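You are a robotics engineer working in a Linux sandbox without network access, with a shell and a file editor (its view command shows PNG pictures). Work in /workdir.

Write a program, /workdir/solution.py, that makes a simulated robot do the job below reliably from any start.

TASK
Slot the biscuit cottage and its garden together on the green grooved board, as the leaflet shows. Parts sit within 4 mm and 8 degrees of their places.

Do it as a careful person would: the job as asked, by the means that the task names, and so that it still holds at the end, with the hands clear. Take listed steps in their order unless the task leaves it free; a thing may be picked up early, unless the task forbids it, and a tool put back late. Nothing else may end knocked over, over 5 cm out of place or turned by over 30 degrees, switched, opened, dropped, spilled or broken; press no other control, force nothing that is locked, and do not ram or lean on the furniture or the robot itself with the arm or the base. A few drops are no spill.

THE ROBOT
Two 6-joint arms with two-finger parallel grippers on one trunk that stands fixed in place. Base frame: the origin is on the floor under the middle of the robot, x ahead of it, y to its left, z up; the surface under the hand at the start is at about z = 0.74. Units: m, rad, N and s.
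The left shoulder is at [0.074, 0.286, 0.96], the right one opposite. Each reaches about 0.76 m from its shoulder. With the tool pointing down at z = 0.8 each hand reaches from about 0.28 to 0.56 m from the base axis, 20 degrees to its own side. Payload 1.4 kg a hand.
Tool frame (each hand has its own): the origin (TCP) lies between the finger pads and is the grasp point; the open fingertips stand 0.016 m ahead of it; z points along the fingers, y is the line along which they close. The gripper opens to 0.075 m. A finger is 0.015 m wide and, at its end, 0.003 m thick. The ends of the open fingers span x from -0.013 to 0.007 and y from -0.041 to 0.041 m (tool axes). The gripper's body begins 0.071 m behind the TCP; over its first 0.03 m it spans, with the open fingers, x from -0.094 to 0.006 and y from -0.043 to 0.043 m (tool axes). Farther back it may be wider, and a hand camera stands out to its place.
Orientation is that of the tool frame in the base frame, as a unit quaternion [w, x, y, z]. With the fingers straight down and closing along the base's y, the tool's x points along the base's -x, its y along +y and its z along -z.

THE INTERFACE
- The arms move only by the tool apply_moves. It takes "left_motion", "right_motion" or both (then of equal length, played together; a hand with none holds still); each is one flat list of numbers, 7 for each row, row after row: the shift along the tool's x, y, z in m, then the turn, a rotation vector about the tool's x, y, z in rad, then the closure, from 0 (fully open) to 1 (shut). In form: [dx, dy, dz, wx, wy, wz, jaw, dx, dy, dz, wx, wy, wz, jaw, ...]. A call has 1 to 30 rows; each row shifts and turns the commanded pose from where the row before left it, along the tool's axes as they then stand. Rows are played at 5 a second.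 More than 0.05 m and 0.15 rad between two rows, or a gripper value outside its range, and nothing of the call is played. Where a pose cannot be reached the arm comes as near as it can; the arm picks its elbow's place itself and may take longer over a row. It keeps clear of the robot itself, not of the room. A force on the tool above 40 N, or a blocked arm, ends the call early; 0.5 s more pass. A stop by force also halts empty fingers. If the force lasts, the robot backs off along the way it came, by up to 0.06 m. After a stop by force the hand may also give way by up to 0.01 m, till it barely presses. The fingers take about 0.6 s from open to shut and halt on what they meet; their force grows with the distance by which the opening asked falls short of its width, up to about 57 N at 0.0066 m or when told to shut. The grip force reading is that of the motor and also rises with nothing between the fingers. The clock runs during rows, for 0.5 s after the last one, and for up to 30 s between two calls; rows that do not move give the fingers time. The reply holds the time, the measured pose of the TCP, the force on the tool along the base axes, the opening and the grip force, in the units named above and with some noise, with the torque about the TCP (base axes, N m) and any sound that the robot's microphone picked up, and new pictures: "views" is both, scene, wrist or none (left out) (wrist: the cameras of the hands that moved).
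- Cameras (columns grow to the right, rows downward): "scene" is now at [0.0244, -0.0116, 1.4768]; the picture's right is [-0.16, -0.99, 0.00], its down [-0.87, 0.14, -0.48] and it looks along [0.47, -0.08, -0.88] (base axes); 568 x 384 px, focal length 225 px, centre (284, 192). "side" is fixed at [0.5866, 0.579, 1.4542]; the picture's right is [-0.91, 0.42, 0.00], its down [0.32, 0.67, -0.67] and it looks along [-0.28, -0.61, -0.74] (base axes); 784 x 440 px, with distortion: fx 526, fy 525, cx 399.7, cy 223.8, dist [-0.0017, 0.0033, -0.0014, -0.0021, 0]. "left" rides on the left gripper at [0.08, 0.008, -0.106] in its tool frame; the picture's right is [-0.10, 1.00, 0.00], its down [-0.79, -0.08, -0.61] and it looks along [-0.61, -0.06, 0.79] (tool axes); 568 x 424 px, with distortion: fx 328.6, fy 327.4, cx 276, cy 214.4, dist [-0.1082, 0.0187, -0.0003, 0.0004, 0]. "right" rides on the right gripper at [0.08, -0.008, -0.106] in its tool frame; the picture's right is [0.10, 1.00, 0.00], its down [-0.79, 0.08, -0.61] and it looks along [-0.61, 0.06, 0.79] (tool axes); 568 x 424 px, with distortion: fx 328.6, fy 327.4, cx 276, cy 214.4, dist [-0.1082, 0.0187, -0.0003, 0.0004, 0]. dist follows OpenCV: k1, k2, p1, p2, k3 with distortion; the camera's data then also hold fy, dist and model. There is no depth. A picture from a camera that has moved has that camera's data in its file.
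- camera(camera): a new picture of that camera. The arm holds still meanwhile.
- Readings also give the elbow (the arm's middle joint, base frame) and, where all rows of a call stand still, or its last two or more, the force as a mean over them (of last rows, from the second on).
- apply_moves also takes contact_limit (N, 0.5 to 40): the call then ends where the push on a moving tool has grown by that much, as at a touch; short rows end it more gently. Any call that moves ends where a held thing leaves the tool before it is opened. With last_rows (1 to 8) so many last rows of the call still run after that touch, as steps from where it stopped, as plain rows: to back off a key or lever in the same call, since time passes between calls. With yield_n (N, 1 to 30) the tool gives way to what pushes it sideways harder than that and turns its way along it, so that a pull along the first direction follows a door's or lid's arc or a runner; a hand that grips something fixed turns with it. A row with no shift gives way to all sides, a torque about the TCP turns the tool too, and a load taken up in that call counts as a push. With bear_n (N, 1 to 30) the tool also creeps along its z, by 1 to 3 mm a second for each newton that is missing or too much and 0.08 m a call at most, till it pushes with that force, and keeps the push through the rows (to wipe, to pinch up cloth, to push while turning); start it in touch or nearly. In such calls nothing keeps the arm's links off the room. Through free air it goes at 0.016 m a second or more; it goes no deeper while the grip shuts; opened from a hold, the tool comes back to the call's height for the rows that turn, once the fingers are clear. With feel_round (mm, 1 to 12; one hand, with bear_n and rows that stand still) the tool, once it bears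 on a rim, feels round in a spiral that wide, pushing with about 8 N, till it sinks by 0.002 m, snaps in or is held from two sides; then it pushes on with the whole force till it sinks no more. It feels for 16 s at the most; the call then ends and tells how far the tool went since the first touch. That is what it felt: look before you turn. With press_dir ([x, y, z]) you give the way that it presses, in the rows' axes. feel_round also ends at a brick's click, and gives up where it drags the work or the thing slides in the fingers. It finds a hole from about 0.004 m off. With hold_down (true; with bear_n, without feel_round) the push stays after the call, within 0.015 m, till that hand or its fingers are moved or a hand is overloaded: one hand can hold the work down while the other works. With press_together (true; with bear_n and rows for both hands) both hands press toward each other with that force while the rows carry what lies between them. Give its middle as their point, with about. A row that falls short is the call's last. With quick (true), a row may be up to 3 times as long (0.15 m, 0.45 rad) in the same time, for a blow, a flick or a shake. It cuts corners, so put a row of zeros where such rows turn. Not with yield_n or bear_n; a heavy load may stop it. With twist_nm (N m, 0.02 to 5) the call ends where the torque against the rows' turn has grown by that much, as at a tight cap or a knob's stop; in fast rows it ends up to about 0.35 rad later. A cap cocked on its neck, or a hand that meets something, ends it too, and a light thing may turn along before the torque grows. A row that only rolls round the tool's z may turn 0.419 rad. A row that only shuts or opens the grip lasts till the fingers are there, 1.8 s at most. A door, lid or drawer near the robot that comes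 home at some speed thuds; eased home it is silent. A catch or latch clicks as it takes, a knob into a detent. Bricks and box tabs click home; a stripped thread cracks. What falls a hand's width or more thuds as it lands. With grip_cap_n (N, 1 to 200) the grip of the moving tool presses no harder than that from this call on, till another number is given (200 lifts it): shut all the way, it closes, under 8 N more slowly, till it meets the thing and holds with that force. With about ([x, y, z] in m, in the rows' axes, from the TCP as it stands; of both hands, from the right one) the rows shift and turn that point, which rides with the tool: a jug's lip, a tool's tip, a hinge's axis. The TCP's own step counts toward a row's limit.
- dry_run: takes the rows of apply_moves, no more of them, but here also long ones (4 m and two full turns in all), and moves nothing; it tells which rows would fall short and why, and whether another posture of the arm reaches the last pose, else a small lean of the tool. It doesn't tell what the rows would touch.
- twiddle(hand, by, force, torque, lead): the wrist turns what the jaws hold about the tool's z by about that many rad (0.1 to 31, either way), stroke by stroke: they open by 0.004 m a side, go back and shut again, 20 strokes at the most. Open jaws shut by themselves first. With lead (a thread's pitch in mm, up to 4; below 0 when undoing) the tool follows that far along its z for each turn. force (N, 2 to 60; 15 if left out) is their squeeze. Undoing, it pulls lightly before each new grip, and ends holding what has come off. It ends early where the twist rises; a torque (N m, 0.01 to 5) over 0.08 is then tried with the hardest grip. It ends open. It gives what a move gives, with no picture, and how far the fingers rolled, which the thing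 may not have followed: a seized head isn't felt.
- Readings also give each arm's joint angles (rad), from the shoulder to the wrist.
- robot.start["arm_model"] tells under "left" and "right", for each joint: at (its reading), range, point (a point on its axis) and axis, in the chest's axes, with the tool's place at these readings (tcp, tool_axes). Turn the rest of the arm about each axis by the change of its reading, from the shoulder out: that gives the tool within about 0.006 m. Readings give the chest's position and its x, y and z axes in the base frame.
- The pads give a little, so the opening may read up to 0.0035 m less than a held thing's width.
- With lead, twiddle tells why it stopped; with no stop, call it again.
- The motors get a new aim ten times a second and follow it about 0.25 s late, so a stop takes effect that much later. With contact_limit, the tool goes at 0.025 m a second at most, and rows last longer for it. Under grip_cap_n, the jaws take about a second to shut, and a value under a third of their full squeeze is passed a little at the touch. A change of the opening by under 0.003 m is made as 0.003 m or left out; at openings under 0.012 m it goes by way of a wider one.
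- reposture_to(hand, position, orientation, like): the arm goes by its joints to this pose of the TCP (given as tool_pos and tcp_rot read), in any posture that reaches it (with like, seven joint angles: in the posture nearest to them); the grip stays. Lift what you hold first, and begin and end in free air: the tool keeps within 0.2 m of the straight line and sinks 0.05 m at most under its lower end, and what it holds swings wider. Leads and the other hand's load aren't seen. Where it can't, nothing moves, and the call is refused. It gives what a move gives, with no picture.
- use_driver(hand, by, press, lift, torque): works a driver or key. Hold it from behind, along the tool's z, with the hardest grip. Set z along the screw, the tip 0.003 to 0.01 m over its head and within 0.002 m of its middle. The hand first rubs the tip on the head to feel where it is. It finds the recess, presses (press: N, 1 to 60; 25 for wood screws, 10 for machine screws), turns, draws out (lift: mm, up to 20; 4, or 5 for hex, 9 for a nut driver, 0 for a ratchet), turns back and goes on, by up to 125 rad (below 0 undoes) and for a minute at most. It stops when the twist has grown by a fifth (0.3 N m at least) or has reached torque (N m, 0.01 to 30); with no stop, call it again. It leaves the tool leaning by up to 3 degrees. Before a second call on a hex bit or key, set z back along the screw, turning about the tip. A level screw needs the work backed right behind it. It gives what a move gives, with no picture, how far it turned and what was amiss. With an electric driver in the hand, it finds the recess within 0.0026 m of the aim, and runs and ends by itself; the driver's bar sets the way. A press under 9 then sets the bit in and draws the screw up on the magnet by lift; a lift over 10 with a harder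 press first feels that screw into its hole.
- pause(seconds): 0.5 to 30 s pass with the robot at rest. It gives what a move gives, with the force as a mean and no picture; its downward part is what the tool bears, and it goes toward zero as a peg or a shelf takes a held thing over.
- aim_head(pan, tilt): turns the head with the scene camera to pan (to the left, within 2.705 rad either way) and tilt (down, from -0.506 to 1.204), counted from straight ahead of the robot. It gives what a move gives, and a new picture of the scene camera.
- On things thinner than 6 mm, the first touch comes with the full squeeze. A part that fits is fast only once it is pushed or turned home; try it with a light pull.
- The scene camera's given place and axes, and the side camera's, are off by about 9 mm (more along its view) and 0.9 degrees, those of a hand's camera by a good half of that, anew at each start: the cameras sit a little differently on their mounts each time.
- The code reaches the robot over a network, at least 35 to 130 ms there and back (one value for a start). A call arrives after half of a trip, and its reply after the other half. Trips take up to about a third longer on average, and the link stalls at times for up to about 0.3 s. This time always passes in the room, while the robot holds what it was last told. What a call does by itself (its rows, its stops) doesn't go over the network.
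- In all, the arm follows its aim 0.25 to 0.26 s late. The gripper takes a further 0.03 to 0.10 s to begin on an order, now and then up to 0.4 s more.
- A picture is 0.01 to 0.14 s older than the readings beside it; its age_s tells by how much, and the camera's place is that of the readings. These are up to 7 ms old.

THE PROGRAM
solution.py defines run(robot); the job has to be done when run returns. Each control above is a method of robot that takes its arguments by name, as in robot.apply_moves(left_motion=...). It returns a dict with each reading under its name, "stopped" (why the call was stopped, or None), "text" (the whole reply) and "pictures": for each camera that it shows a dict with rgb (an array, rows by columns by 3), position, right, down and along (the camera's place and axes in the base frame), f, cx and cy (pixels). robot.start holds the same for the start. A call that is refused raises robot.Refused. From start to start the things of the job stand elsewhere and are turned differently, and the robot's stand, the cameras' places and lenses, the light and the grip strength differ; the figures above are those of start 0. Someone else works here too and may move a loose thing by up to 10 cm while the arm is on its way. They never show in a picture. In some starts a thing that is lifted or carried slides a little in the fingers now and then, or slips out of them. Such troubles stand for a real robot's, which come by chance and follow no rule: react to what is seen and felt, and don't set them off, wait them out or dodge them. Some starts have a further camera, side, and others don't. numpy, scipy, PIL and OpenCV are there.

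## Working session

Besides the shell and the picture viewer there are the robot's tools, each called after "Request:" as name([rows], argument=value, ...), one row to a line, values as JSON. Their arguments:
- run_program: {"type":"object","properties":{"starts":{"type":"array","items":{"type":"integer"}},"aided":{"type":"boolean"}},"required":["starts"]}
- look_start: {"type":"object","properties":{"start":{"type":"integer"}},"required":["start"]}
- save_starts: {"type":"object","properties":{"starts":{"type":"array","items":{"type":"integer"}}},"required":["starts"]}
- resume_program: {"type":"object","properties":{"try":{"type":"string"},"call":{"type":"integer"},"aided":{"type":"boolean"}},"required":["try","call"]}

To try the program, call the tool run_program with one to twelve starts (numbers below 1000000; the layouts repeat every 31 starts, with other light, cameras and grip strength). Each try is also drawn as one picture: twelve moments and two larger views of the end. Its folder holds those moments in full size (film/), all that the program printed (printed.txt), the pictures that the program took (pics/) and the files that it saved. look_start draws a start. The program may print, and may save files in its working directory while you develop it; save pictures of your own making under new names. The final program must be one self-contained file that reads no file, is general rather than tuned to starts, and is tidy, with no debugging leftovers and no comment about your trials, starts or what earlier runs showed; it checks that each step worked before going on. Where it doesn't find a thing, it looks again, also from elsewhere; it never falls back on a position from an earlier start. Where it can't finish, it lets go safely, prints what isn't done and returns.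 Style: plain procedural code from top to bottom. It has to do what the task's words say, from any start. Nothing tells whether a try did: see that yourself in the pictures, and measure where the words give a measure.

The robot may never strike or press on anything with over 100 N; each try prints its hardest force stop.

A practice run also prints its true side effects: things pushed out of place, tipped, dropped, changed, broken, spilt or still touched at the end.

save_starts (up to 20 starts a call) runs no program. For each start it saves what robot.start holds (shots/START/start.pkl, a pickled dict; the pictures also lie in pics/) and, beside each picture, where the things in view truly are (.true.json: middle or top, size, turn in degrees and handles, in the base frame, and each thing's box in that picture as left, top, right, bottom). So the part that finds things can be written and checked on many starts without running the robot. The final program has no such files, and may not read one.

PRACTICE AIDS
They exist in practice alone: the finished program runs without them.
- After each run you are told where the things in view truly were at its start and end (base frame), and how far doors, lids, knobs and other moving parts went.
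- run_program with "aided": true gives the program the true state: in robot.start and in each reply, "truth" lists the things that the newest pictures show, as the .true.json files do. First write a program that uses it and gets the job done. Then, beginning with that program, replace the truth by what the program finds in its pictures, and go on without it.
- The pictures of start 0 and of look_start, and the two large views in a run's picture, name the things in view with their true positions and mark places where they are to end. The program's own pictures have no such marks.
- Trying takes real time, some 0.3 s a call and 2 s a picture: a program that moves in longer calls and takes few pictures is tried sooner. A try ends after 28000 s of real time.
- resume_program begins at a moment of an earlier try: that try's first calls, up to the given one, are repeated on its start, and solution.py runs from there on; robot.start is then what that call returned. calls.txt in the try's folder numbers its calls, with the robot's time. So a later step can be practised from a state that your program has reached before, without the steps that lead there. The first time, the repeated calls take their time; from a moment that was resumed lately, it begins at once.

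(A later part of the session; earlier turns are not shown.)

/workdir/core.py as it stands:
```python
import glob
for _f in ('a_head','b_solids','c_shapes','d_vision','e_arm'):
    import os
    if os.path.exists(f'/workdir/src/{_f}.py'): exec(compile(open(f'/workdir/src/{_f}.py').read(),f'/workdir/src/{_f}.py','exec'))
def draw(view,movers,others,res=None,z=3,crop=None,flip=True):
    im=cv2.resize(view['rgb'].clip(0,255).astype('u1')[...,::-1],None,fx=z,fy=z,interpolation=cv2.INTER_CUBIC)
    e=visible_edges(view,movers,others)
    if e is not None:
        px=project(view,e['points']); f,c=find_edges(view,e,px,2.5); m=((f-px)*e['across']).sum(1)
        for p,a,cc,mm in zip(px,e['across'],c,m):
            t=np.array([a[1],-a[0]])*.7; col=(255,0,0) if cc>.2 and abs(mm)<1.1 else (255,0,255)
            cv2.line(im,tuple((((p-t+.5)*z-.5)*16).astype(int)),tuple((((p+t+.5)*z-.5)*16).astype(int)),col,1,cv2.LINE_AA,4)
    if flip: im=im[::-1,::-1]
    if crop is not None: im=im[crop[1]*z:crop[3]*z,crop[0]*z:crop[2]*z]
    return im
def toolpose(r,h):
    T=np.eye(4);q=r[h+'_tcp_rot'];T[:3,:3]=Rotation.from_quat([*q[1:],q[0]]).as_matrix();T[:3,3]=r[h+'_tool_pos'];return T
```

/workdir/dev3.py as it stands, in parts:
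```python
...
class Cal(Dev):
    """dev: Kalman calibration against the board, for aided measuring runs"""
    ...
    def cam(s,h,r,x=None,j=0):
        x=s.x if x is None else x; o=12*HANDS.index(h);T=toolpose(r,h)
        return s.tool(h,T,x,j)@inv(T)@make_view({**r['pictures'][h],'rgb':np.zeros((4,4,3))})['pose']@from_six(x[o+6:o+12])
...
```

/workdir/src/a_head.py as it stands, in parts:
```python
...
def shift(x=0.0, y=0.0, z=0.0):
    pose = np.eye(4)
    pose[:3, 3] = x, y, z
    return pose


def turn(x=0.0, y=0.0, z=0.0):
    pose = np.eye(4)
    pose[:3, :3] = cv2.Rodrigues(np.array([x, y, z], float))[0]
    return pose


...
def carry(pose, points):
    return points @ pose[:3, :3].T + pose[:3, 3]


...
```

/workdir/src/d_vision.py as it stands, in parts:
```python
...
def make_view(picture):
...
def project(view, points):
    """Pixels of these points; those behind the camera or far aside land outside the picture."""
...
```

```bash
cd /workdir && cat dev2.py dev3.py boardfit.py lib0.py solution.py
```

```text
from core import *
import pickle
class Dev:
    def __init__(s,robot):
        s.robot=robot; s.log=[dict(robot.start)]; s.jaw={'left':0,'right':0}; s.last=robot.start
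        s.cmd={h:toolpose(robot.start,h) for h in HANDS}
    def go(s,h,T,jaw=None,hold=0,step=.035,joint=False,quiet=False,**k):
        T0=s.cmd[h]
        if jaw is None: jaw=s.jaw[h]
        s.jaw[h]=jaw
        q0,q1=joints_for(h,T0)[0],joints_for(h,T)[0]
        if joints_for(h,T)[1]<0: print('UNREACHABLE',h,T[:3,3],joints_for(h,T))
        six=to_six(inv(T0)@T)
        n=int(max(1,np.ceil(np.linalg.norm(six[:3])/step),np.ceil(np.linalg.norm(six[3:])/.14)))
        while True:
            path=[T0]+[links_at(h,q0+(q1-q0)*i/n)[-1] if joint and i<n else T0@from_six(six*i/n) for i in range(1,n+1)]
            rows=[to_six(inv(a)@b) for a,b in zip(path,path[1:])]
            if max(np.linalg.norm(r[:3]) for r in rows)<.045 and max(np.linalg.norm(r[3:]) for r in rows)<.145: break
            n+=1
        rows=[[*map(float,r),jaw] for r in rows]+[[0,0,0,0,0,0,jaw]]*hold
        while len(rows)>30:
            s.robot.apply_moves(**{h+'_motion':sum(rows[:30],[])}); rows=rows[30:]
        r=s.robot.apply_moves(**{h+'_motion':sum(rows,[])},**k)
        s.cmd[h]=T; M=toolpose(r,h)
        extra=[l for l in r['text'].split('\n') if ':' not in l[:22] and 'allow a turn' not in l or 'sound' in l]
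        if not quiet: print(h,'cmd',T[:3,3].round(4),'err',((M[:3,3]-T[:3,3])*1000).round(1),(to_six(M@inv(T))[3:]/DEG).round(2),r['stopped'],r[h+'_force'],r[h+'_grip_width'],r['t'],extra)
        r=dict(r,cmd=T,hand=h)
        if r['stopped'] or 'out of reach' in r['text']: s.cmd[h]=M
        s.log.append(r); s.last=r
        return r
    def save(s): pickle.dump(s.log,open('log.pkl','wb'))
from dev2 import *
from boardfit import grip
class Cal(Dev):
    """dev: Kalman calibration against the board, for aided measuring runs"""
    def __init__(s,robot):
        Dev.__init__(s,robot)
        b=[t for t in robot.start['truth'] if t['name'].startswith('groo')][0]
        s.x=np.r_[np.zeros(24),b['centre'][:2],b['yaw']*DEG]
        s.P=np.diag(np.r_[([.045]*6+[.003,.004,.006,.005,.005,.005])*2,.0004,.0004,.005]**2)
    def tool(s,h,T,x=None,j=0):
        x=s.x if x is None else x; o=12*HANDS.index(h)
        return links_at(h,joints_for(h,T)[0]+x[o:o+6]+j)[-1]
    def toread(s,h,T):
        o=12*HANDS.index(h); return links_at(h,joints_for(h,T)[0]-s.x[o:o+6])[-1]
    def cam(s,h,r,x=None,j=0):
        x=s.x if x is None else x; o=12*HANDS.index(h);T=toolpose(r,h)
        return s.tool(h,T,x,j)@inv(T)@make_view({**r['pictures'][h],'rgb':np.zeros((4,4,3))})['pose']@from_six(x[o+6:o+12])
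    def board(s,x): return shift(x[24],x[25],.74)@turn(z=x[26])
    def look(s,h,r):
        v=make_view(r['pictures'][h]);C=s.cam(h,r);v['pose']=C;B=s.board(s.x)
        f=lambda x,j=0:to_six(inv(s.cam(h,r,x,j))@s.board(x)@inv(B)@C)
        H=np.stack([f(s.x+d)/1e-5 for d in np.eye(27)*1e-5],1);J=np.stack([f(s.x,d)/1e-5 for d in np.eye(6)*1e-5],1)
        S=H@s.P@H.T+J@J.T*.003**2+np.diag([.0003]*3+[.001]*3)**2
        G=[dict(g,pose=s.tool(h,toolpose(r,h))@inv(toolpose(r,h))@g['pose']) for g in grip(r,h)]
        F=fit(v,[dict(pose=B,solids=BOARD)],G,C,np.sqrt(np.diag(S))*1.5,slide=40,spans=(30,20,12,8,4,2.5,2))
        if F['share']>.55:
            K=s.P@H.T@np.linalg.inv(S);s.x=s.x+K@F['six'];s.P=s.P-K@H@s.P
        print(h,round(F['share'],2),(F['six']*1e3).round(1))
    def to(s,h,T,n=0,**k):
        G=s.toread(h,T);v=k.pop('views','none');r=s.go(h,G,quiet=True,views='none' if n else v,**k)
        for i in range(n):
            e=G[:3,3]-toolpose(r,h)[:3,3]
            r=s.go(h,shift(*e)@s.cmd[h],quiet=True,views=v if i==n-1 else 'none')
        r['x']=s.x.copy()
        return r
    def calibrate(s,h,N=7):
        rng=np.random.default_rng(1);c=s.x[24:26];n=0
        while n<N:
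            T=shift(c[0]+rng.uniform(-.1,.06),c[1]+rng.uniform(-.09,.09),rng.uniform(.87,.92))@turn(z=rng.uniform(-2.5,2.5))@turn(rng.uniform(-.3,.3),rng.uniform(-.4,.4))@DOWN
            cam=T@shift(.08,0,-.106); ax=T[:3,:3]@[-.45,0,.89]; hit=cam[:3,3]+ax*(.745-cam[2,3])/ax[2]
            if joints_for(h,T)[1]<.1 or np.linalg.norm(hit[:2]-c[:2])>.07: continue
            s.look(h,s.go(h,T,joint=True,hold=1,views='wrist',quiet=True,jaw=[0,.5,.25,.75][n%4])); n+=1
    def shot(s,h,tag):
        r=dict(s.robot.camera(camera=h)); r={**s.last,**r,'tag':tag,'hand':h,'x':s.x.copy()}; s.log.append(r); return r
from core import *
from lib0 import start,truth,pickle
P0=dict(t=4,h=14,W=15,lw=116,wl=-81,wr=-9,wy=34,lf=76,fx=132,fy=-42,gx=72,gy=-93,gxx=0,lg=52,tx=-85,ty=-54,lt=29,rx=62,ry=-36,lr=53,cx=84,cy=54,lc=80,px=67,py=-45,pa=42,pb=34,
 a0=-53.7,a1=-5.5,b0=-45.5,b1=-43.1,c0=-13.7,c1=-65.1,d0=-9,d1=-95,e0=9,e1=-93,f0=3.8,f1=-55.6,g0=-29.8,g1=-32.8,h0=-36.4,h1=-2.2,cu=0,cv=0)
def board(p):
    g=[(p['wl'],p['wy'],p['W'],p['lw']),(p['wr'],p['wy'],p['W'],p['lw']),(-p['fx'],p['fy'],p['W'],p['lf']),(p['fx'],p['fy'],p['W'],p['lf']),(-p['gx'],p['gy'],p['lf'],p['W']),(p['gx'],p['gy'],p['lf'],p['W']),(p['gxx'],p['gy'],p['lg'],p['W']),(p['tx'],p['ty'],p['lt'],p['W']),(p['rx'],p['ry'],p['lr'],p['W']),(p['cx'],p['cy'],p['lc'],p['W'])]
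    S=[prism([rectangle(0,0,290,215)],0,p['t'],'lawn','lawn',step=4.03)]+[prism([rectangle(*a)],p['t'],p['h'],'rail','lawn',step=4.03) for a in g]
    S+=[prism([ellipse(p['px'],p['py'],p['pa'],p['pb'],60)],p['t'],p['t']+.05,'pond','pond',step=4.03),prism([[(p[c+'0'],p[c+'1']) for c in 'abcdefgh']],p['t'],p['t']+.05,'path','path')]
    return S
FING=[(x,y,z) for x,ys,z in [(5,(0,3),15),(-8,(0,3),13),(5,(0,9),-14),(-31,(0,9),-16),(5,(0,27),-55),(-58,(0,27),-52),(6,(0,28),-70),(-70,(0,28),-70)] for y in ys]
def grip(r,h):
    T=toolpose(r,h);w=r[h+'_grip_width']
    return [dict(pose=T@shift(y=s*w/2),solids=[lump(np.array(FING)*(1,s,1),'finger')]) for s in (-1,1)]+[dict(pose=T,solids=[prism([rectangle(-44,0,100,120)],-100,-62,'finger','finger',traced=False)])]
if __name__=='__main__':
  import time
  L=pickle.load(open('runs/006_start5/log.pkl','rb'))
  p=dict(P0);S=board(p);V=[]
  for i,r in enumerate(L[:24]):
    if 'right' not in r.get('pictures',{}): continue
    b=[t for t in r['truth'] if t['name'].startswith('groo')][0]
    B=dict(pose=shift(*b['centre'][:2],.74)@turn(z=b['yaw']*DEG),solids=S)
    v=make_view(r['pictures']['right']);G=grip(r,'right');t0=time.time()
    f=fit(v,[B],G,v['pose'],[.008]*3+[.05]*3,slide=30,spans=(10,8,6,4,2.5,2))
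    print(i,round(f['share'],2),f['count'],(to_six(inv(v['pose'])@inv(f['motion'])@v['pose'])*([1e3]*3+[1/DEG]*3)).round(1),round(time.time()-t0,2))
    B['pose']=f['motion']@B['pose'];V.append((v,B,G))
  cv2.imwrite('v/a.png',np.vstack([draw(v,[B],G,crop=(0,60,568,424)) for v,B,G in (V[3],V[7])]))
import json,glob,pickle,numpy as np
def truth(s):
    T={}
    for f in sorted(glob.glob(f'/workdir/shots/{s}/pics/*.true.json')):
        for t in json.load(open(f))['things']:
            T[(t['name'],tuple(t['centre']))]=t
    return list(T.values())
def start(s): return pickle.load(open(f'/workdir/shots/{s}/start.pkl','rb'))
import cv2
def ray(p,u,v):
    K=np.array([[p['f'],0,p['cx']],[0,p.get('fy',p['f']),p['cy']],[0,0,1]])
    d=np.array(p.get('dist',np.zeros(5)),float)
    x,y=cv2.undistortPoints(np.array([[[u,v]]],float),K,d)[0,0]
    return x*np.array(p['right'])+y*np.array(p['down'])+np.array(p['along'])
def onz(p,u,v,z):
    r=ray(p,u,v); o=np.array(p['position']); return o+r*(z-o[2])/r[2]
def loadpic(path):
    p=json.load(open(path[:-4]+'.json')); p['rgb']=cv2.imread(path)[...,::-1].copy()
    for k in ('position','right','down','along'): p[k]=np.array(p[k])
    return p
def tri(obs):
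    A=np.zeros((3,3));b=np.zeros(3)
    for p,u,v in obs:
        r=ray(p,u,v);r/=np.linalg.norm(r);M=np.eye(3)-np.outer(r,r);A+=M;b+=M@p['position']
    return np.linalg.solve(A,b)
import sys; sys.path.insert(0,'/workdir')
from dev3 import *
from lib0 import truth
def run(robot):
    sys.stdout=open('dev.txt','w',buffering=1)
    d=Cal(robot); go=d.go
    park={'left':shift(.25,.36,1.0)@DOWN,'right':shift(.25,-.33,1.0)@DOWN}
    for h in HANDS: go(h,park[h],joint=True)
    for h in HANDS:
        d.calibrate(h); go(h,park[h],joint=True)
    T=truth(28)
    for h,o,sg,names in (('left','right',1,[('wall',48,14),('gable',85,16)]),('right','left',-1,[('point',50,9),('cleft',45,14),('frog',38,12),('toad',35,10),('gate',32,11),('fence',24,12)])):
        d.to(o,shift(.33,-sg*.05,.92)@turn(z=sg*80*DEG)@turn(y=-68*DEG)@DOWN,joint=True,jaw=0)
        for n,z,off in names:
            t=min([t for t in T if t['name'].startswith(n)],key=lambda t:t['centre'][0])
            P=shift(*t['centre'][:2],.748)@turn(z=t['yaw']*DEG)
            if sg<0: P=P@turn(z=np.pi)
            G=P@shift(off*MM,0,z*MM)@DOWN
            up=shift(z=.93-G[2,3])@G
            d.to(h,up,joint=True,jaw=.65); d.to(h,shift(z=.025)@G,n=1); r=d.to(h,G,n=2,views='wrist'); r['tag']='pre '+n
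            r=go(h,d.cmd[h],jaw=1,hold=6,grip_cap_n=25,views='wrist'); r['tag']='grip '+n; G2=d.tool(h,toolpose(r,h))
            d.to(h,shift(z=.02)@G2,step=.005); d.to(h,shift(z=.97-G[2,3])@G)
            S=shift(.35,sg*.06,.86+z*MM/2)@DOWN
            d.to(h,shift(z=.06)@S,joint=True); r=d.to(h,S,views='wrist',hold=2); r['tag']='held '+n
            d.shot(o,'show '+n)
            d.to(h,shift(z=.06)@S); d.to(h,shift(z=.97-G[2,3])@G,joint=True)
            d.to(h,shift(z=.03)@G2,n=1); d.to(h,shift(z=.015)@G2,n=2,step=.005)
            r=go(h,d.toread(h,shift(z=.001)@G2),step=.004,contact_limit=12,views='wrist'); r['tag']='back '+n
            go(h,d.cmd[h],jaw=.65,hold=4); d.to(h,up)
        go(h,park[h],joint=True); go(o,park[o],joint=True)
    d.save()
```

```bash
cd /workdir && cat runs/008_start28/dev.txt | cut -c1-200 | head -80; python -c "
import pickle
L=pickle.load(open('runs/008_start28/log.pkl','rb'))
for i,r in enumerate(L):
    if r.get('pictures'): print(i,r.get('tag'),list(r['pictures']),r['left_grip_width'],r['right_grip_width'])
"
```

```text
left cmd [0.25 0.36 1.  ] err [-2.4 -0.1 -0.1] [0.69 0.   0.  ] None [5.4, -0.1, 3.2] 0.075 3.0 []
right cmd [ 0.25 -0.33  1.  ] err [-1.2  0.3 -1.9] [ 0.    0.46 -0.11] None [0.5, -1.0, -2.3] 0.075 4.2 []
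left 0.87 [-10.4  -8.8  -0.5 -35.7  -1.9  15.7]
left 0.9 [ 1.9 -0.6 -1.2  7.   2.5  3.9]
left 0.85 [  1.1   4.4   0.4   9.  -12.4  -5.4]
left 0.89 [-0.8  0.9 -1.2  1.3 -1.   5.6]
left 0.92 [-0.  -0.8  0.  -1.  -0.1 -2.7]
left 0.81 [-1.2 -0.1 -1.7 -1.2 -2.5 -2.5]
left 0.86 [ 1.2  0.  -0.3  0.8 -0.2 -2.3]
left cmd [0.25 0.36 1.  ] err [ 0.  -0.7  0. ] [-0.46  0.    0.34] None [3.5, 0.3, 1.8] 0.056 28.5 []
right 0.84 [ 1.2 -4.  -2.3 16.3 -2.   8.9]
right 0.81 [-0.4  0.3 -2.4 -1.3  9.8  6.8]
right 0.79 [-1.  -3.7 -2.4  4.1 -1.5 -4.5]
right 0.79 [-2.6 -1.8 -1.5 -5.9 -2.7  1.4]
right 0.88 [ 1.4 -0.4  0.1 -1.6  4.8  1.2]
right 0.88 [-0.8  0.8 -1.7  0.6  6.5 -1.9]
right 0.83 [-0.7 -0.4  0.  -2.6  0.1  3.8]
right cmd [ 0.25 -0.33  1.  ] err [1.6 1.3 0.5] [ 0.   -0.23 -0.23] None [1.4, 0.9, 0.5] 0.0567 55.6 []
left cmd [0.3898 0.1519 0.7988] err [-0.7  0.6  1. ] [0.11 0.13 0.28] None [1.0, 0.1, 0.3] 0.0061 69.5 []
left cmd [0.3891 0.1525 0.8008] err [-0.8 -1.1  2. ] [-0.15 -0.33 -0.17] None [0.2, 0.1, 0.6] 0.0061 87.2 []
left cmd [0.3891 0.1525 0.8008] err [-1.7 -0.3  1.1] [-0.17 -0.01  0.16] None [-1.7, 0.8, -0.1] 0.0261 88.9 []
left cmd [0.4723 0.1546 0.835 ] err [-0.6 -0.7  0.1] [-0.07 -0.2   0.03] None [0.1, -1.3, -0.1] 0.0067 98.6 []
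UNREACHABLE left [0.47081817 0.15477698 0.97511411] (array([-0.44311064,  0.76092193,  0.79668472,  1.54996084,  0.03766788,
        1.07519542]), np.float64(-0.01396084158955091))
UNREACHABLE left [0.47081817 0.15477698 0.97511411] (array([-0.44311064,  0.76092193,  0.79668472,  1.54996084,  0.03766788,
        1.07519542]), np.float64(-0.01396084158955091))
left cmd [0.4717 0.1539 0.8361] err [-0.9 -1.4  0.8] [-0.08 -0.25  0.08] None [0.9, -0.6, 2.4] 0.0067 115.9 []
left cmd [0.4717 0.1539 0.8361] err [-2.  -0.1 -0.4] [-0.   -0.    0.08] None [-1.8, 2.0, -0.2] 0.0267 117.9 []
left cmd [0.25 0.36 1.  ] err [-1.7 -2.1  1.6] [0.34 0.11 0.  ] None [4.0, 0.4, 2.1] 0.0267 121.9 []
right cmd [ 0.25 -0.33  1.  ] err [0.4 0.8 1.9] [0.23 0.34 0.46] None [-3.6, -0.4, -3.5] 0.0747 125.2 []
right cmd [ 0.5052 -0.3245  0.797 ] err [-0.8 -0.1  2.3] [-0.18  0.05 -0.17] None [1.2, -1.4, 0.2] 0.0067 139.0 []
UNREACHABLE right [ 0.50158895 -0.32464936  0.97106145] (array([ 0.04001339,  0.72090823,  0.87639437,  1.54749169,  0.01023648,
       -1.57759067]), np.float64(-0.011491694475256775))
UNREACHABLE right [ 0.50158895 -0.32464936  0.97106145] (array([ 0.04001339,  0.72090823,  0.87639437,  1.54749169,  0.01023648,
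       -1.57759067]), np.float64(-0.011491694475256775))
right cmd [ 0.5044 -0.3246  0.8003] err [-0.2  0.3  5.6] [-0.08 -0.25  0.24] None [-6.9, -1.1, 1.4] 0.0066 157.0 []
right cmd [ 0.5044 -0.3246  0.8003] err [-0.4 -0.3  6.1] [-0.24 -0.25  0.08] None [-0.1, -0.1, 0.5] 0.0266 159.2 []
right cmd [ 0.464  -0.4144  0.7915] err [-1.1  0.5  2.7] [-0.12 -0.06 -0.09] None [-2.1, 0.2, 1.6] 0.0065 169.1 []
right cmd [ 0.4629 -0.4139  0.7952] err [ 0.1 -0.3  3.8] [ 0.08 -0.08 -0.08] None [5.4, -0.5, 0.0] 0.0065 187.2 []
right cmd [ 0.4629 -0.4139  0.7952] err [ 0.5 -0.4  3.5] [ 0.   -0.16 -0.08] None [0.7, 0.3, 0.8] 0.0265 188.9 []
right cmd [ 0.4565 -0.325   0.7836] err [0.3 0.5 1.7] [-0.09 -0.36 -0.01] None [-0.4, 0.4, -0.4] 0.0068 199.0 []
right cmd [ 0.4568 -0.3245  0.7863] err [0.8 0.  7. ] [ 0.   -0.16 -0.08] None [0.3, 0.5, 4.6] 0.0068 217.0 []
right cmd [ 0.4568 -0.3245  0.7863] err [0.4 0.1 7.6] [-0.    0.   -0.08] None [-0.8, 0.3, 0.8] 0.0258 219.2 []
right cmd [ 0.4156 -0.4195  0.7818] err [-0.1 -0.8  0.9] [-0.45 -0.05 -0.09] None [-0.2, 0.2, 0.1] 0.006 229.3 []
right cmd [ 0.4155 -0.4203  0.7837] err [-0.2 -0.3  2.9] [-0.    0.16  0.16] None [-0.3, -0.4, 0.0] 0.006 247.4 []
right cmd [ 0.4155 -0.4203  0.7837] err [-0.2 -0.1  2.9] [-0.    0.16  0.16] None [-0.3, 0.0, 1.3] 0.026 249.3 []
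right cmd [ 0.4108 -0.3275  0.7795] err [0.6 0.  0.6] [-0.17 -0.12  0.07] None [0.1, -1.1, 0.2] 0.0063 259.4 []
right cmd [ 0.4114 -0.3275  0.7811] err [0.2 0.8 3.4] [-0.  0. -0.] None [0.8, 0.5, 2.1] 0.0062 277.4 []
right cmd [ 0.4114 -0.3275  0.7811] err [0.1 0.8 2.7] [ 0.   -0.16 -0.  ] None [-1.0, 0.3, 1.2] 0.0262 279.2 []
right cmd [ 0.3232 -0.3316  0.7731] err [-1.   1.6 -0.7] [-0.19  0.37 -0.09] None [-0.6, 0.2, 0.3] 0.0061 289.3 []
right cmd [ 0.3222 -0.33    0.7734] err [0.5 0.  0.5] [-0.09  0.24  0.  ] None [0.6, -0.4, 1.5] 0.0061 307.6 []
right cmd [ 0.3222 -0.33    0.7734] err [0.2 0.2 0.2] [-0.01  0.32  0.16] None [-1.0, 0.0, 0.9] 0.0261 309.4 []
right cmd [ 0.25 -0.33  1.  ] err [ 1.   2.3 -1.1] [ 0.11 -0.11  0.34] None [3.3, 0.8, 1.1] 0.0261 314.0 []
left cmd [0.25 0.36 1.  ] err [-1.9 -2.2 -0.8] [ 0.    0.34 -0.23] None [2.6, 0.0, 0.2] 0.0747 317.4 []
0 None ['scene', 'right', 'left', 'side'] 0.075 0.075
3 None ['left'] 0.075 0.075
4 None ['left'] 0.038 0.075
5 None ['left'] 0.056 0.075
6 None ['left'] 0.019 0.075
7 None ['left'] 0.075 0.075
8 None ['left'] 0.038 0.075
9 None ['left'] 0.056 0.075
11 None ['right'] 0.056 0.075
12 None ['right'] 0.056 0.038
13 None ['right'] 0.056 0.056
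14 None ['right'] 0.056 0.019
15 None ['right'] 0.056 0.0747
16 None ['right'] 0.056 0.0377
17 None ['right'] 0.056 0.0567
25 pre wall ['left'] 0.026 0.0747
26 grip wall ['left'] 0.0061 0.0747
30 held wall ['left'] 0.0061 0.0747
31 show wall ['right'] 0.0061 0.0747
39 back wall ['left'] 0.0061 0.0747
47 pre gable ['left'] 0.0261 0.0747
48 grip gable ['left'] 0.0067 0.0747
52 held gable ['left'] 0.0067 0.0747
53 show gable ['right'] 0.0067 0.0747
61 back gable ['left'] 0.0067 0.0747
72 pre point ['right'] 0.0747 0.0258
73 grip point ['right'] 0.0747 0.0067
77 held point ['right'] 0.0747 0.0066
78 show point ['left'] 0.0747 0.0066
86 back point ['right'] 0.0747 0.0066
94 pre cleft ['right'] 0.0747 0.0266
95 grip cleft ['right'] 0.0747 0.0065
99 held cleft ['right'] 0.0747 0.0065
100 show cleft ['left'] 0.0747 0.0065
108 back cleft ['right'] 0.0747 0.0065
116 pre frog ['right'] 0.0747 0.0265
117 grip frog ['right'] 0.0747 0.0068
121 held frog ['right'] 0.0747 0.0068
122 show frog ['left'] 0.0747 0.0068
130 back frog ['right'] 0.0747 0.0068
138 pre toad ['right'] 0.0747 0.0258
139 grip toad ['right'] 0.0747 0.006
143 held toad ['right'] 0.0747 0.006
144 show toad ['left'] 0.0747 0.006
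152 back toad ['right'] 0.0747 0.006
160 pre gate ['right'] 0.0747 0.026
161 grip gate ['right'] 0.0747 0.0063
165 held gate ['right'] 0.0747 0.0063
166 show gate ['left'] 0.0747 0.0063
174 back gate ['right'] 0.0747 0.0062
182 pre fence ['right'] 0.0747 0.0262
183 grip fence ['right'] 0.0747 0.0061
187 held fence ['right'] 0.0747 0.0061
188 show fence ['left'] 0.0747 0.0061
196 back fence ['right'] 0.0747 0.0061
```

View /workdir/runs/008_start28/film.png

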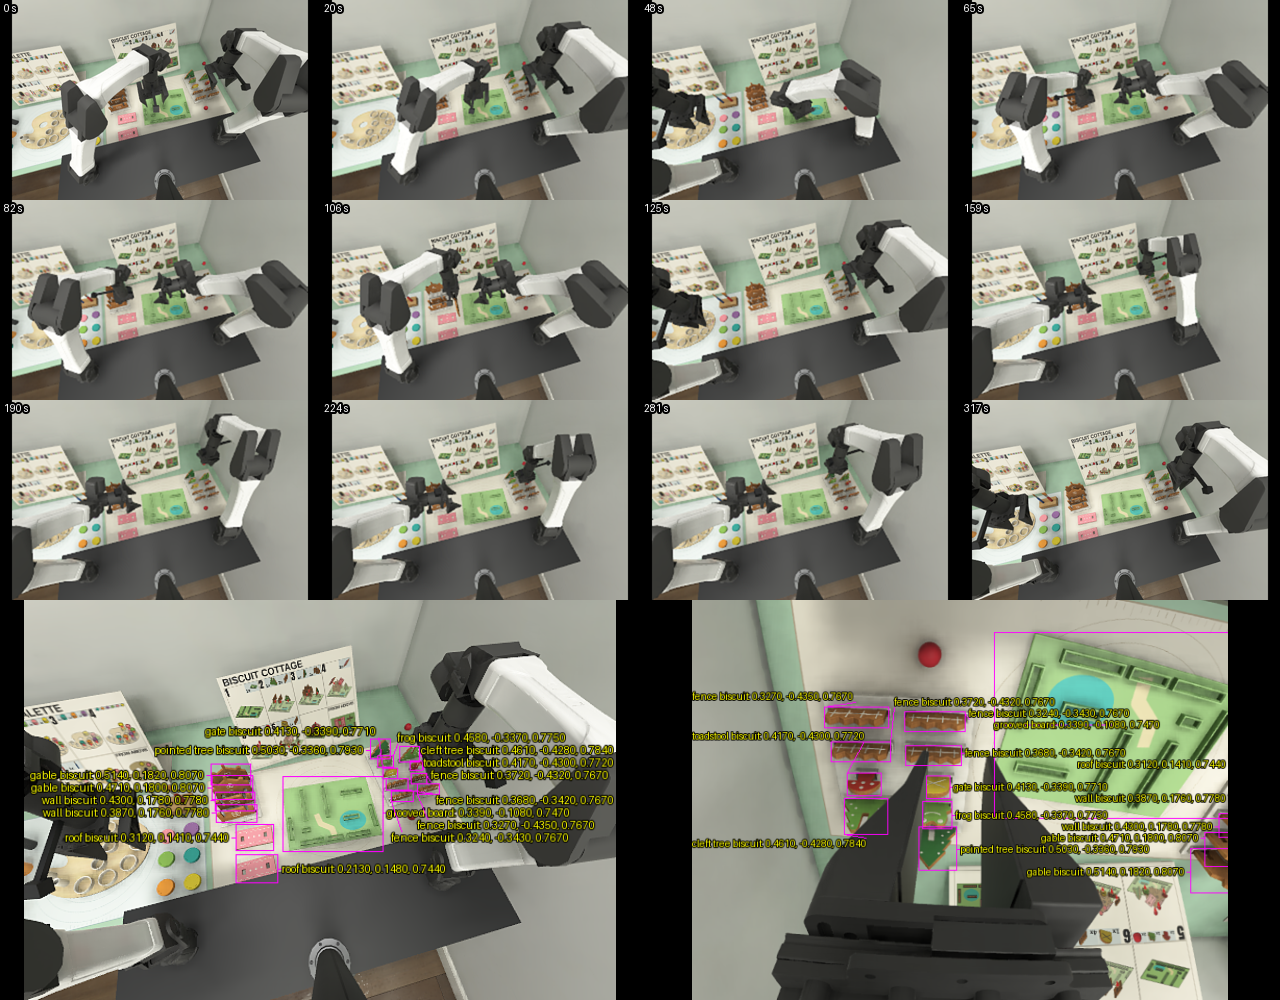

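```bash
cd /workdir && python -c "
import pickle,cv2,numpy as np
L=pickle.load(open('runs/008_start28/log.pkl','rb'))
S=[list(r['pictures'].values())[0]['rgb'][::-1,::-1,::-1] for r in L if r.get('tag','').startswith('show')]
cv2.imwrite('v/a.png',np.vstack([np.hstack(S[0:3]),np.hstack(S[3:6]),np.hstack(S[6:8]+[S[0]*0])]))
S=[list(r['pictures'].values())[0]['rgb'][::-1,::-1,::-1] for r in L if r.get('tag','').startswith('held')]
cv2.imwrite('v/b.png',np.vstack([np.hstack(S[0:3]),np.hstack(S[3:6]),np.hstack(S[6:8]+[S[0]*0])]))
"
```

```text
(no output)
```

View /workdir/v/a.png

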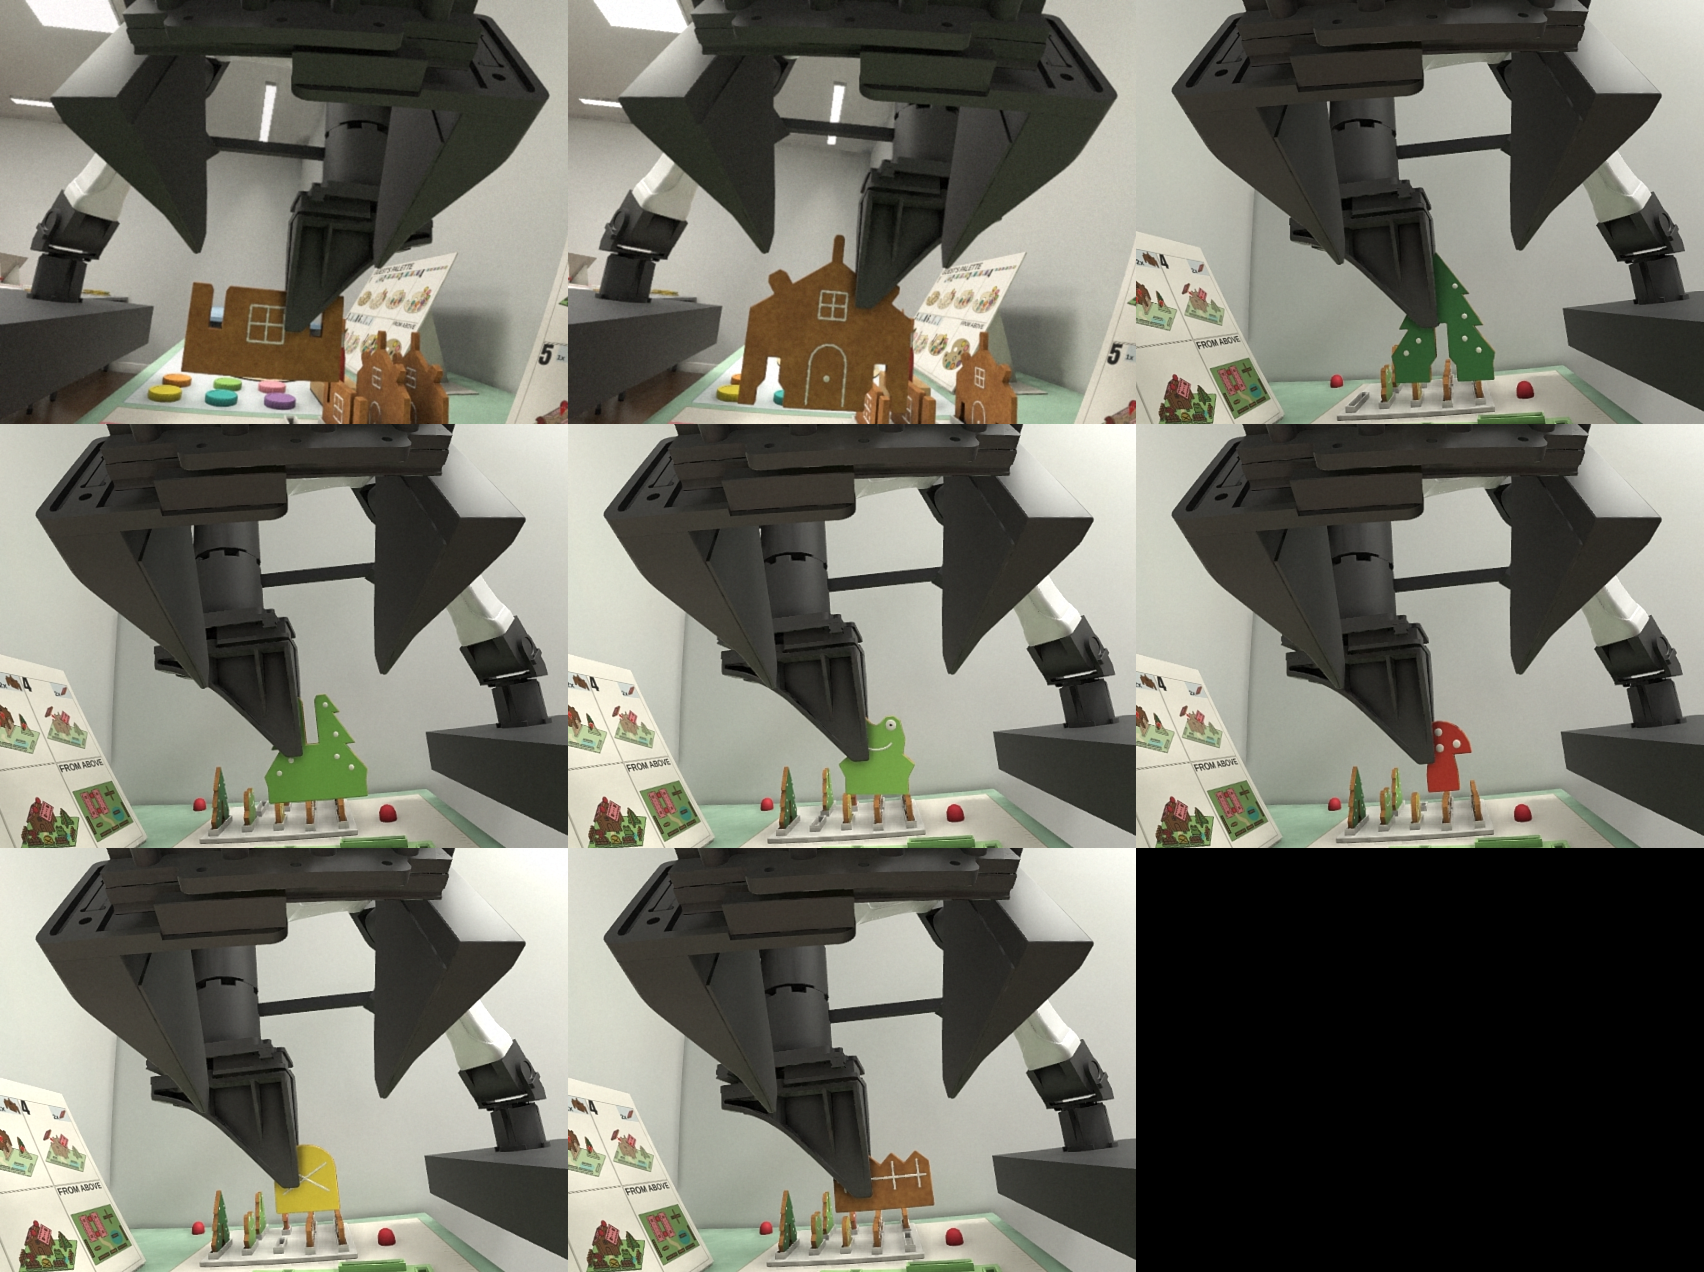

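View /workdir/v/b.png

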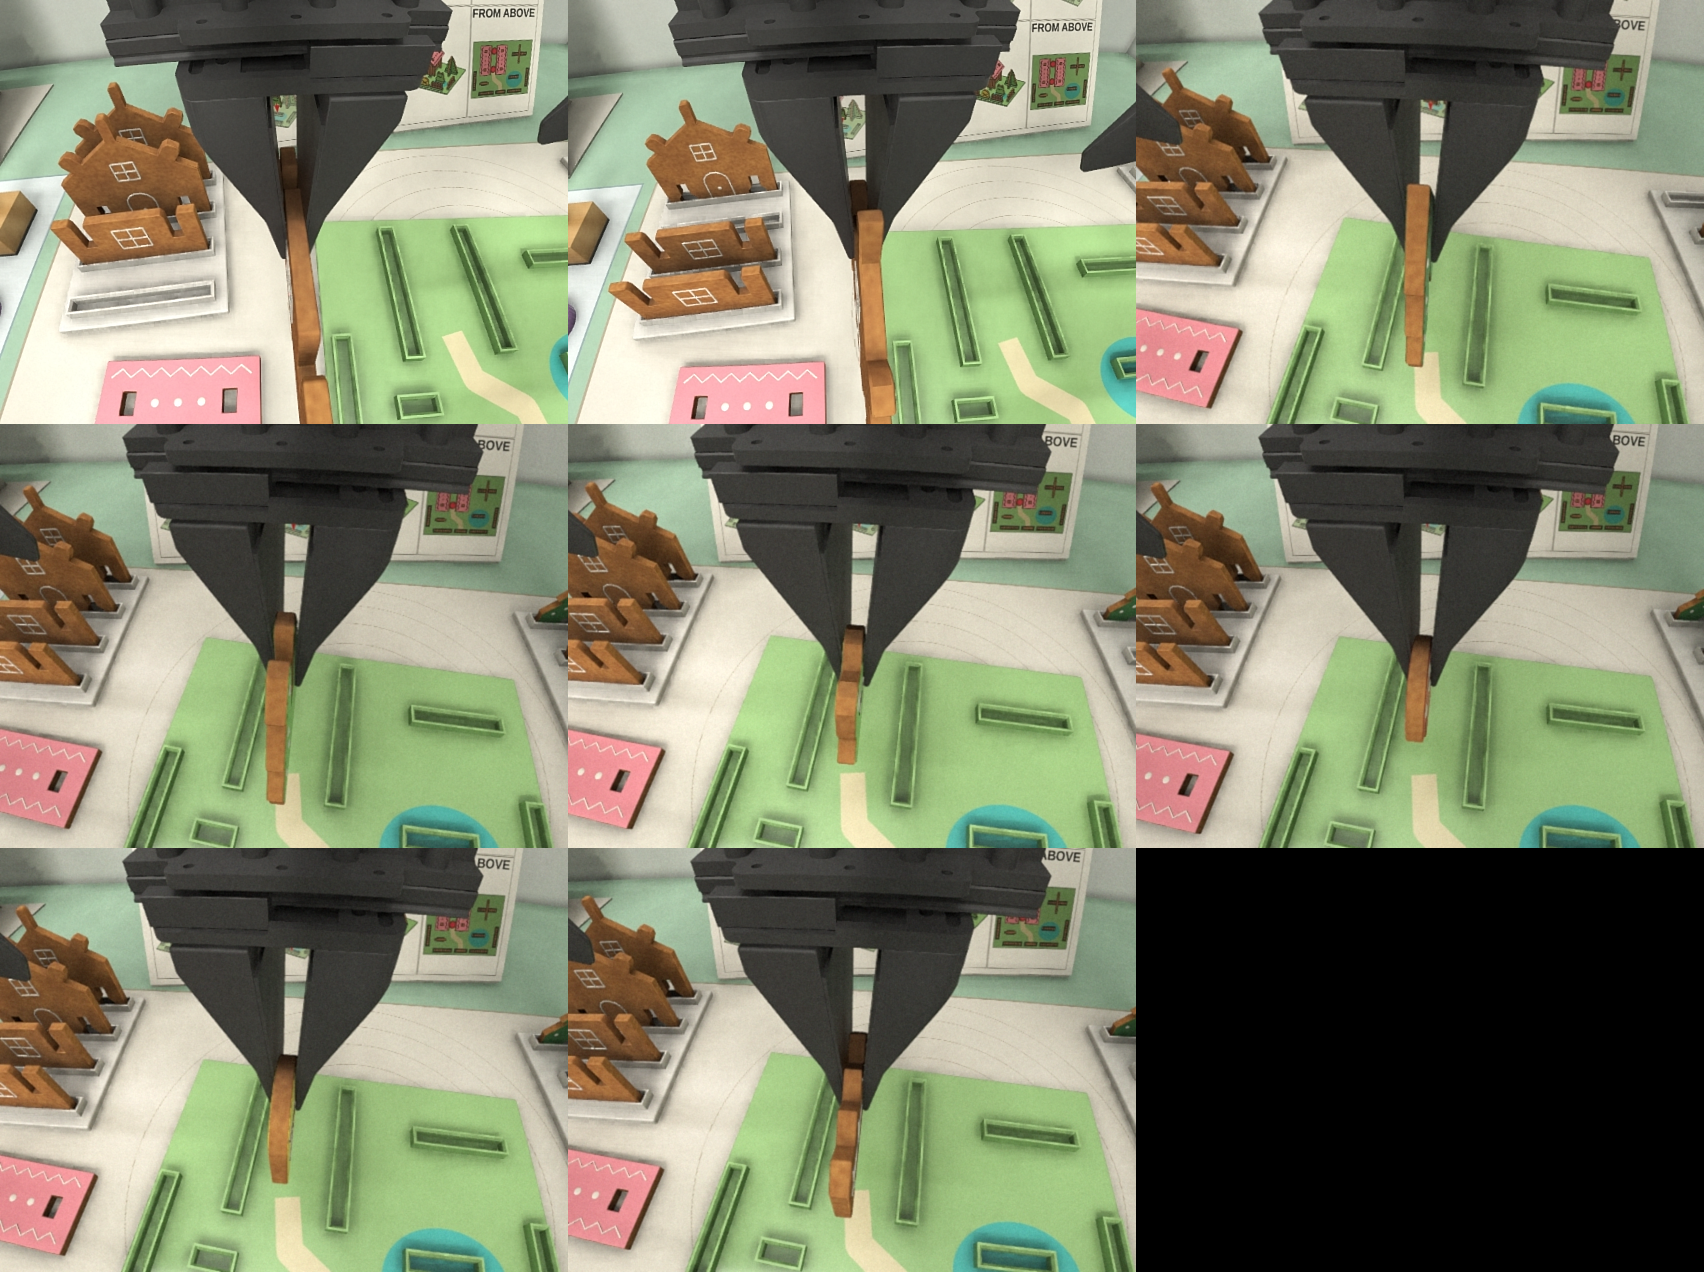

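```bash
cd /workdir && cat > rect1.py <<'E'
from dev3 import *
L=pickle.load(open('runs/008_start28/log.pkl','rb'))
class Fake: start=L[0]
d=Cal(Fake)
def grid(view,F,u0,u1,v0,v1,z=8,ticks=True):
    """rectify the xy plane of F (mm)"""
    U,V=np.meshgrid(np.arange(u0,u1,1/z)+.5/z,np.arange(v1,v0,-1/z)-.5/z)
    px=project(view,carry(F,np.c_[U.ravel(),V.ravel(),U.ravel()*0]*MM)).reshape(*U.shape,2).astype('f4')
    im=cv2.remap(view['raw'],px[...,0],px[...,1],cv2.INTER_CUBIC)[...,::-1].copy()
    if ticks:
        ov=im.copy()
        for u in range(int(np.ceil(u0/10))*10,int(u1),10):
            cv2.line(ov,(int((u-u0)*z),0),(int((u-u0)*z),im.shape[0]),(255,0,0),1); cv2.putText(im,str(u),(int((u-u0)*z)+2,12),0,.4,(0,0,255))
        for v in range(int(np.ceil(v0/10))*10,int(v1),10):
            cv2.line(ov,(0,int((v1-v)*z)),(im.shape[1],int((v1-v)*z)),(255,0,0),1); cv2.putText(im,str(v),(2,int((v1-v)*z)-2),0,.4,(0,0,255))
        im=cv2.addWeighted(im,.7,ov,.3,0)
    return im
def hview(r,h=None):
    h=h or list(r['pictures'])[0]
    v=make_view(r['pictures'][h]);v['raw']=r['pictures'][h]['rgb'];v['pose']=d.cam(h,r,r.get('x',L[-1]['x']));return v
SH={}
for r in L:
    if r.get('tag','').startswith('show'):
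        n=r['tag'][5:]
        print(n,[{k:t[k] for k in t if k!='box'} for t in r['truth'] if t['name'].startswith(n) and t['centre'][2]>.82]) if __name__=='__main__' else 0
        SH[n]=r
E
python rect1.py
```

```text
wall [{'name': 'wall biscuit', 'centre': [0.333, 0.059, 0.869], 'size': [0.108, 0.008, 0.06], 'yaw': -1.0, 'tilt': 0, 'foot_top_z': [0.839, 0.899]}]
gable [{'name': 'gable biscuit', 'centre': [0.33, 0.056, 0.878], 'size': [0.112, 0.008, 0.118], 'yaw': -1.0, 'tilt': 0, 'foot_top_z': [0.819, 0.938]}]
point [{'name': 'pointed tree biscuit', 'centre': [0.341, -0.062, 0.882], 'size': [0.072, 0.008, 0.09], 'yaw': 180.0, 'tilt': 2, 'foot_top_z': [0.836, 0.929]}]
cleft [{'name': 'cleft tree biscuit', 'centre': [0.335, -0.063, 0.876], 'size': [0.072, 0.008, 0.072], 'yaw': -180.0, 'tilt': 0, 'foot_top_z': [0.839, 0.912]}]
frog [{'name': 'frog biscuit', 'centre': [0.338, -0.065, 0.87], 'size': [0.054, 0.008, 0.054], 'yaw': 180.0, 'tilt': 4, 'foot_top_z': [0.841, 0.899]}]
toad [{'name': 'toadstool biscuit', 'centre': [0.34, -0.062, 0.87], 'size': [0.044, 0.008, 0.048], 'yaw': 179.0, 'tilt': 0, 'foot_top_z': [0.845, 0.894]}]
gate [{'name': 'gate biscuit', 'centre': [0.34, -0.063, 0.871], 'size': [0.044, 0.008, 0.046], 'yaw': 180.0, 'tilt': 0, 'foot_top_z': [0.848, 0.894]}]
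fence [{'name': 'fence biscuit', 'centre': [0.334, -0.062, 0.868], 'size': [0.068, 0.008, 0.038], 'yaw': 180.0, 'tilt': 0, 'foot_top_z': [0.849, 0.887]}]
```

```bash
cd /workdir && cat > t.py <<'E'
from rect1 import *
ims={}
for n,r in SH.items():
    t=[t for t in r['truth'] if t['name'].startswith(n) and t['centre'][2]>.82][0]
    v=hview(r);c=t['centre'];sg=1 if n in('wall','gable') else -1
    F=shift(c[0],c[1],c[2]-t['size'][2]/2)@turn(z=(t['yaw']+(0 if sg>0 else 0))*DEG)@UPRIGHT@shift(z=.004)
    w=t['size'][0]*500+8;h=t['size'][2]*1000
    ims[n]=grid(v,F,-w,w,-8,h+8,z=7)
def hs(l):
    H=max(i.shape[0] for i in l); return np.hstack([np.pad(i,((0,H-i.shape[0]),(0,0),(0,0))) for i in l])
def vs(l):
    W=max(i.shape[1] for i in l); return np.vstack([np.pad(i,((0,0),(0,W-i.shape[1]),(0,0))) for i in l])
cv2.imwrite('v/a.png',hs([ims['wall'],ims['gable']]))
cv2.imwrite('v/b.png',vs([hs([ims['point'],ims['cleft'],ims['frog']]),hs([ims['toad'],ims['gate'],ims['fence']])]))
E
python t.py
```

```text
Traceback (most recent call last):
  File "/workdir/t.py", line 5, in <module>
    v=hview(r);c=t['centre'];sg=1 if n in('wall','gable') else -1
  File "/workdir/rect1.py", line 20, in hview
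    v=make_view(r['pictures'][h]);v['raw']=r['pictures'][h]['rgb'];v['pose']=d.cam(h,r,r.get('x',L[-1]['x']));return v
                                                                                                 ~~~~~^^^^^
KeyError: 'x'
```

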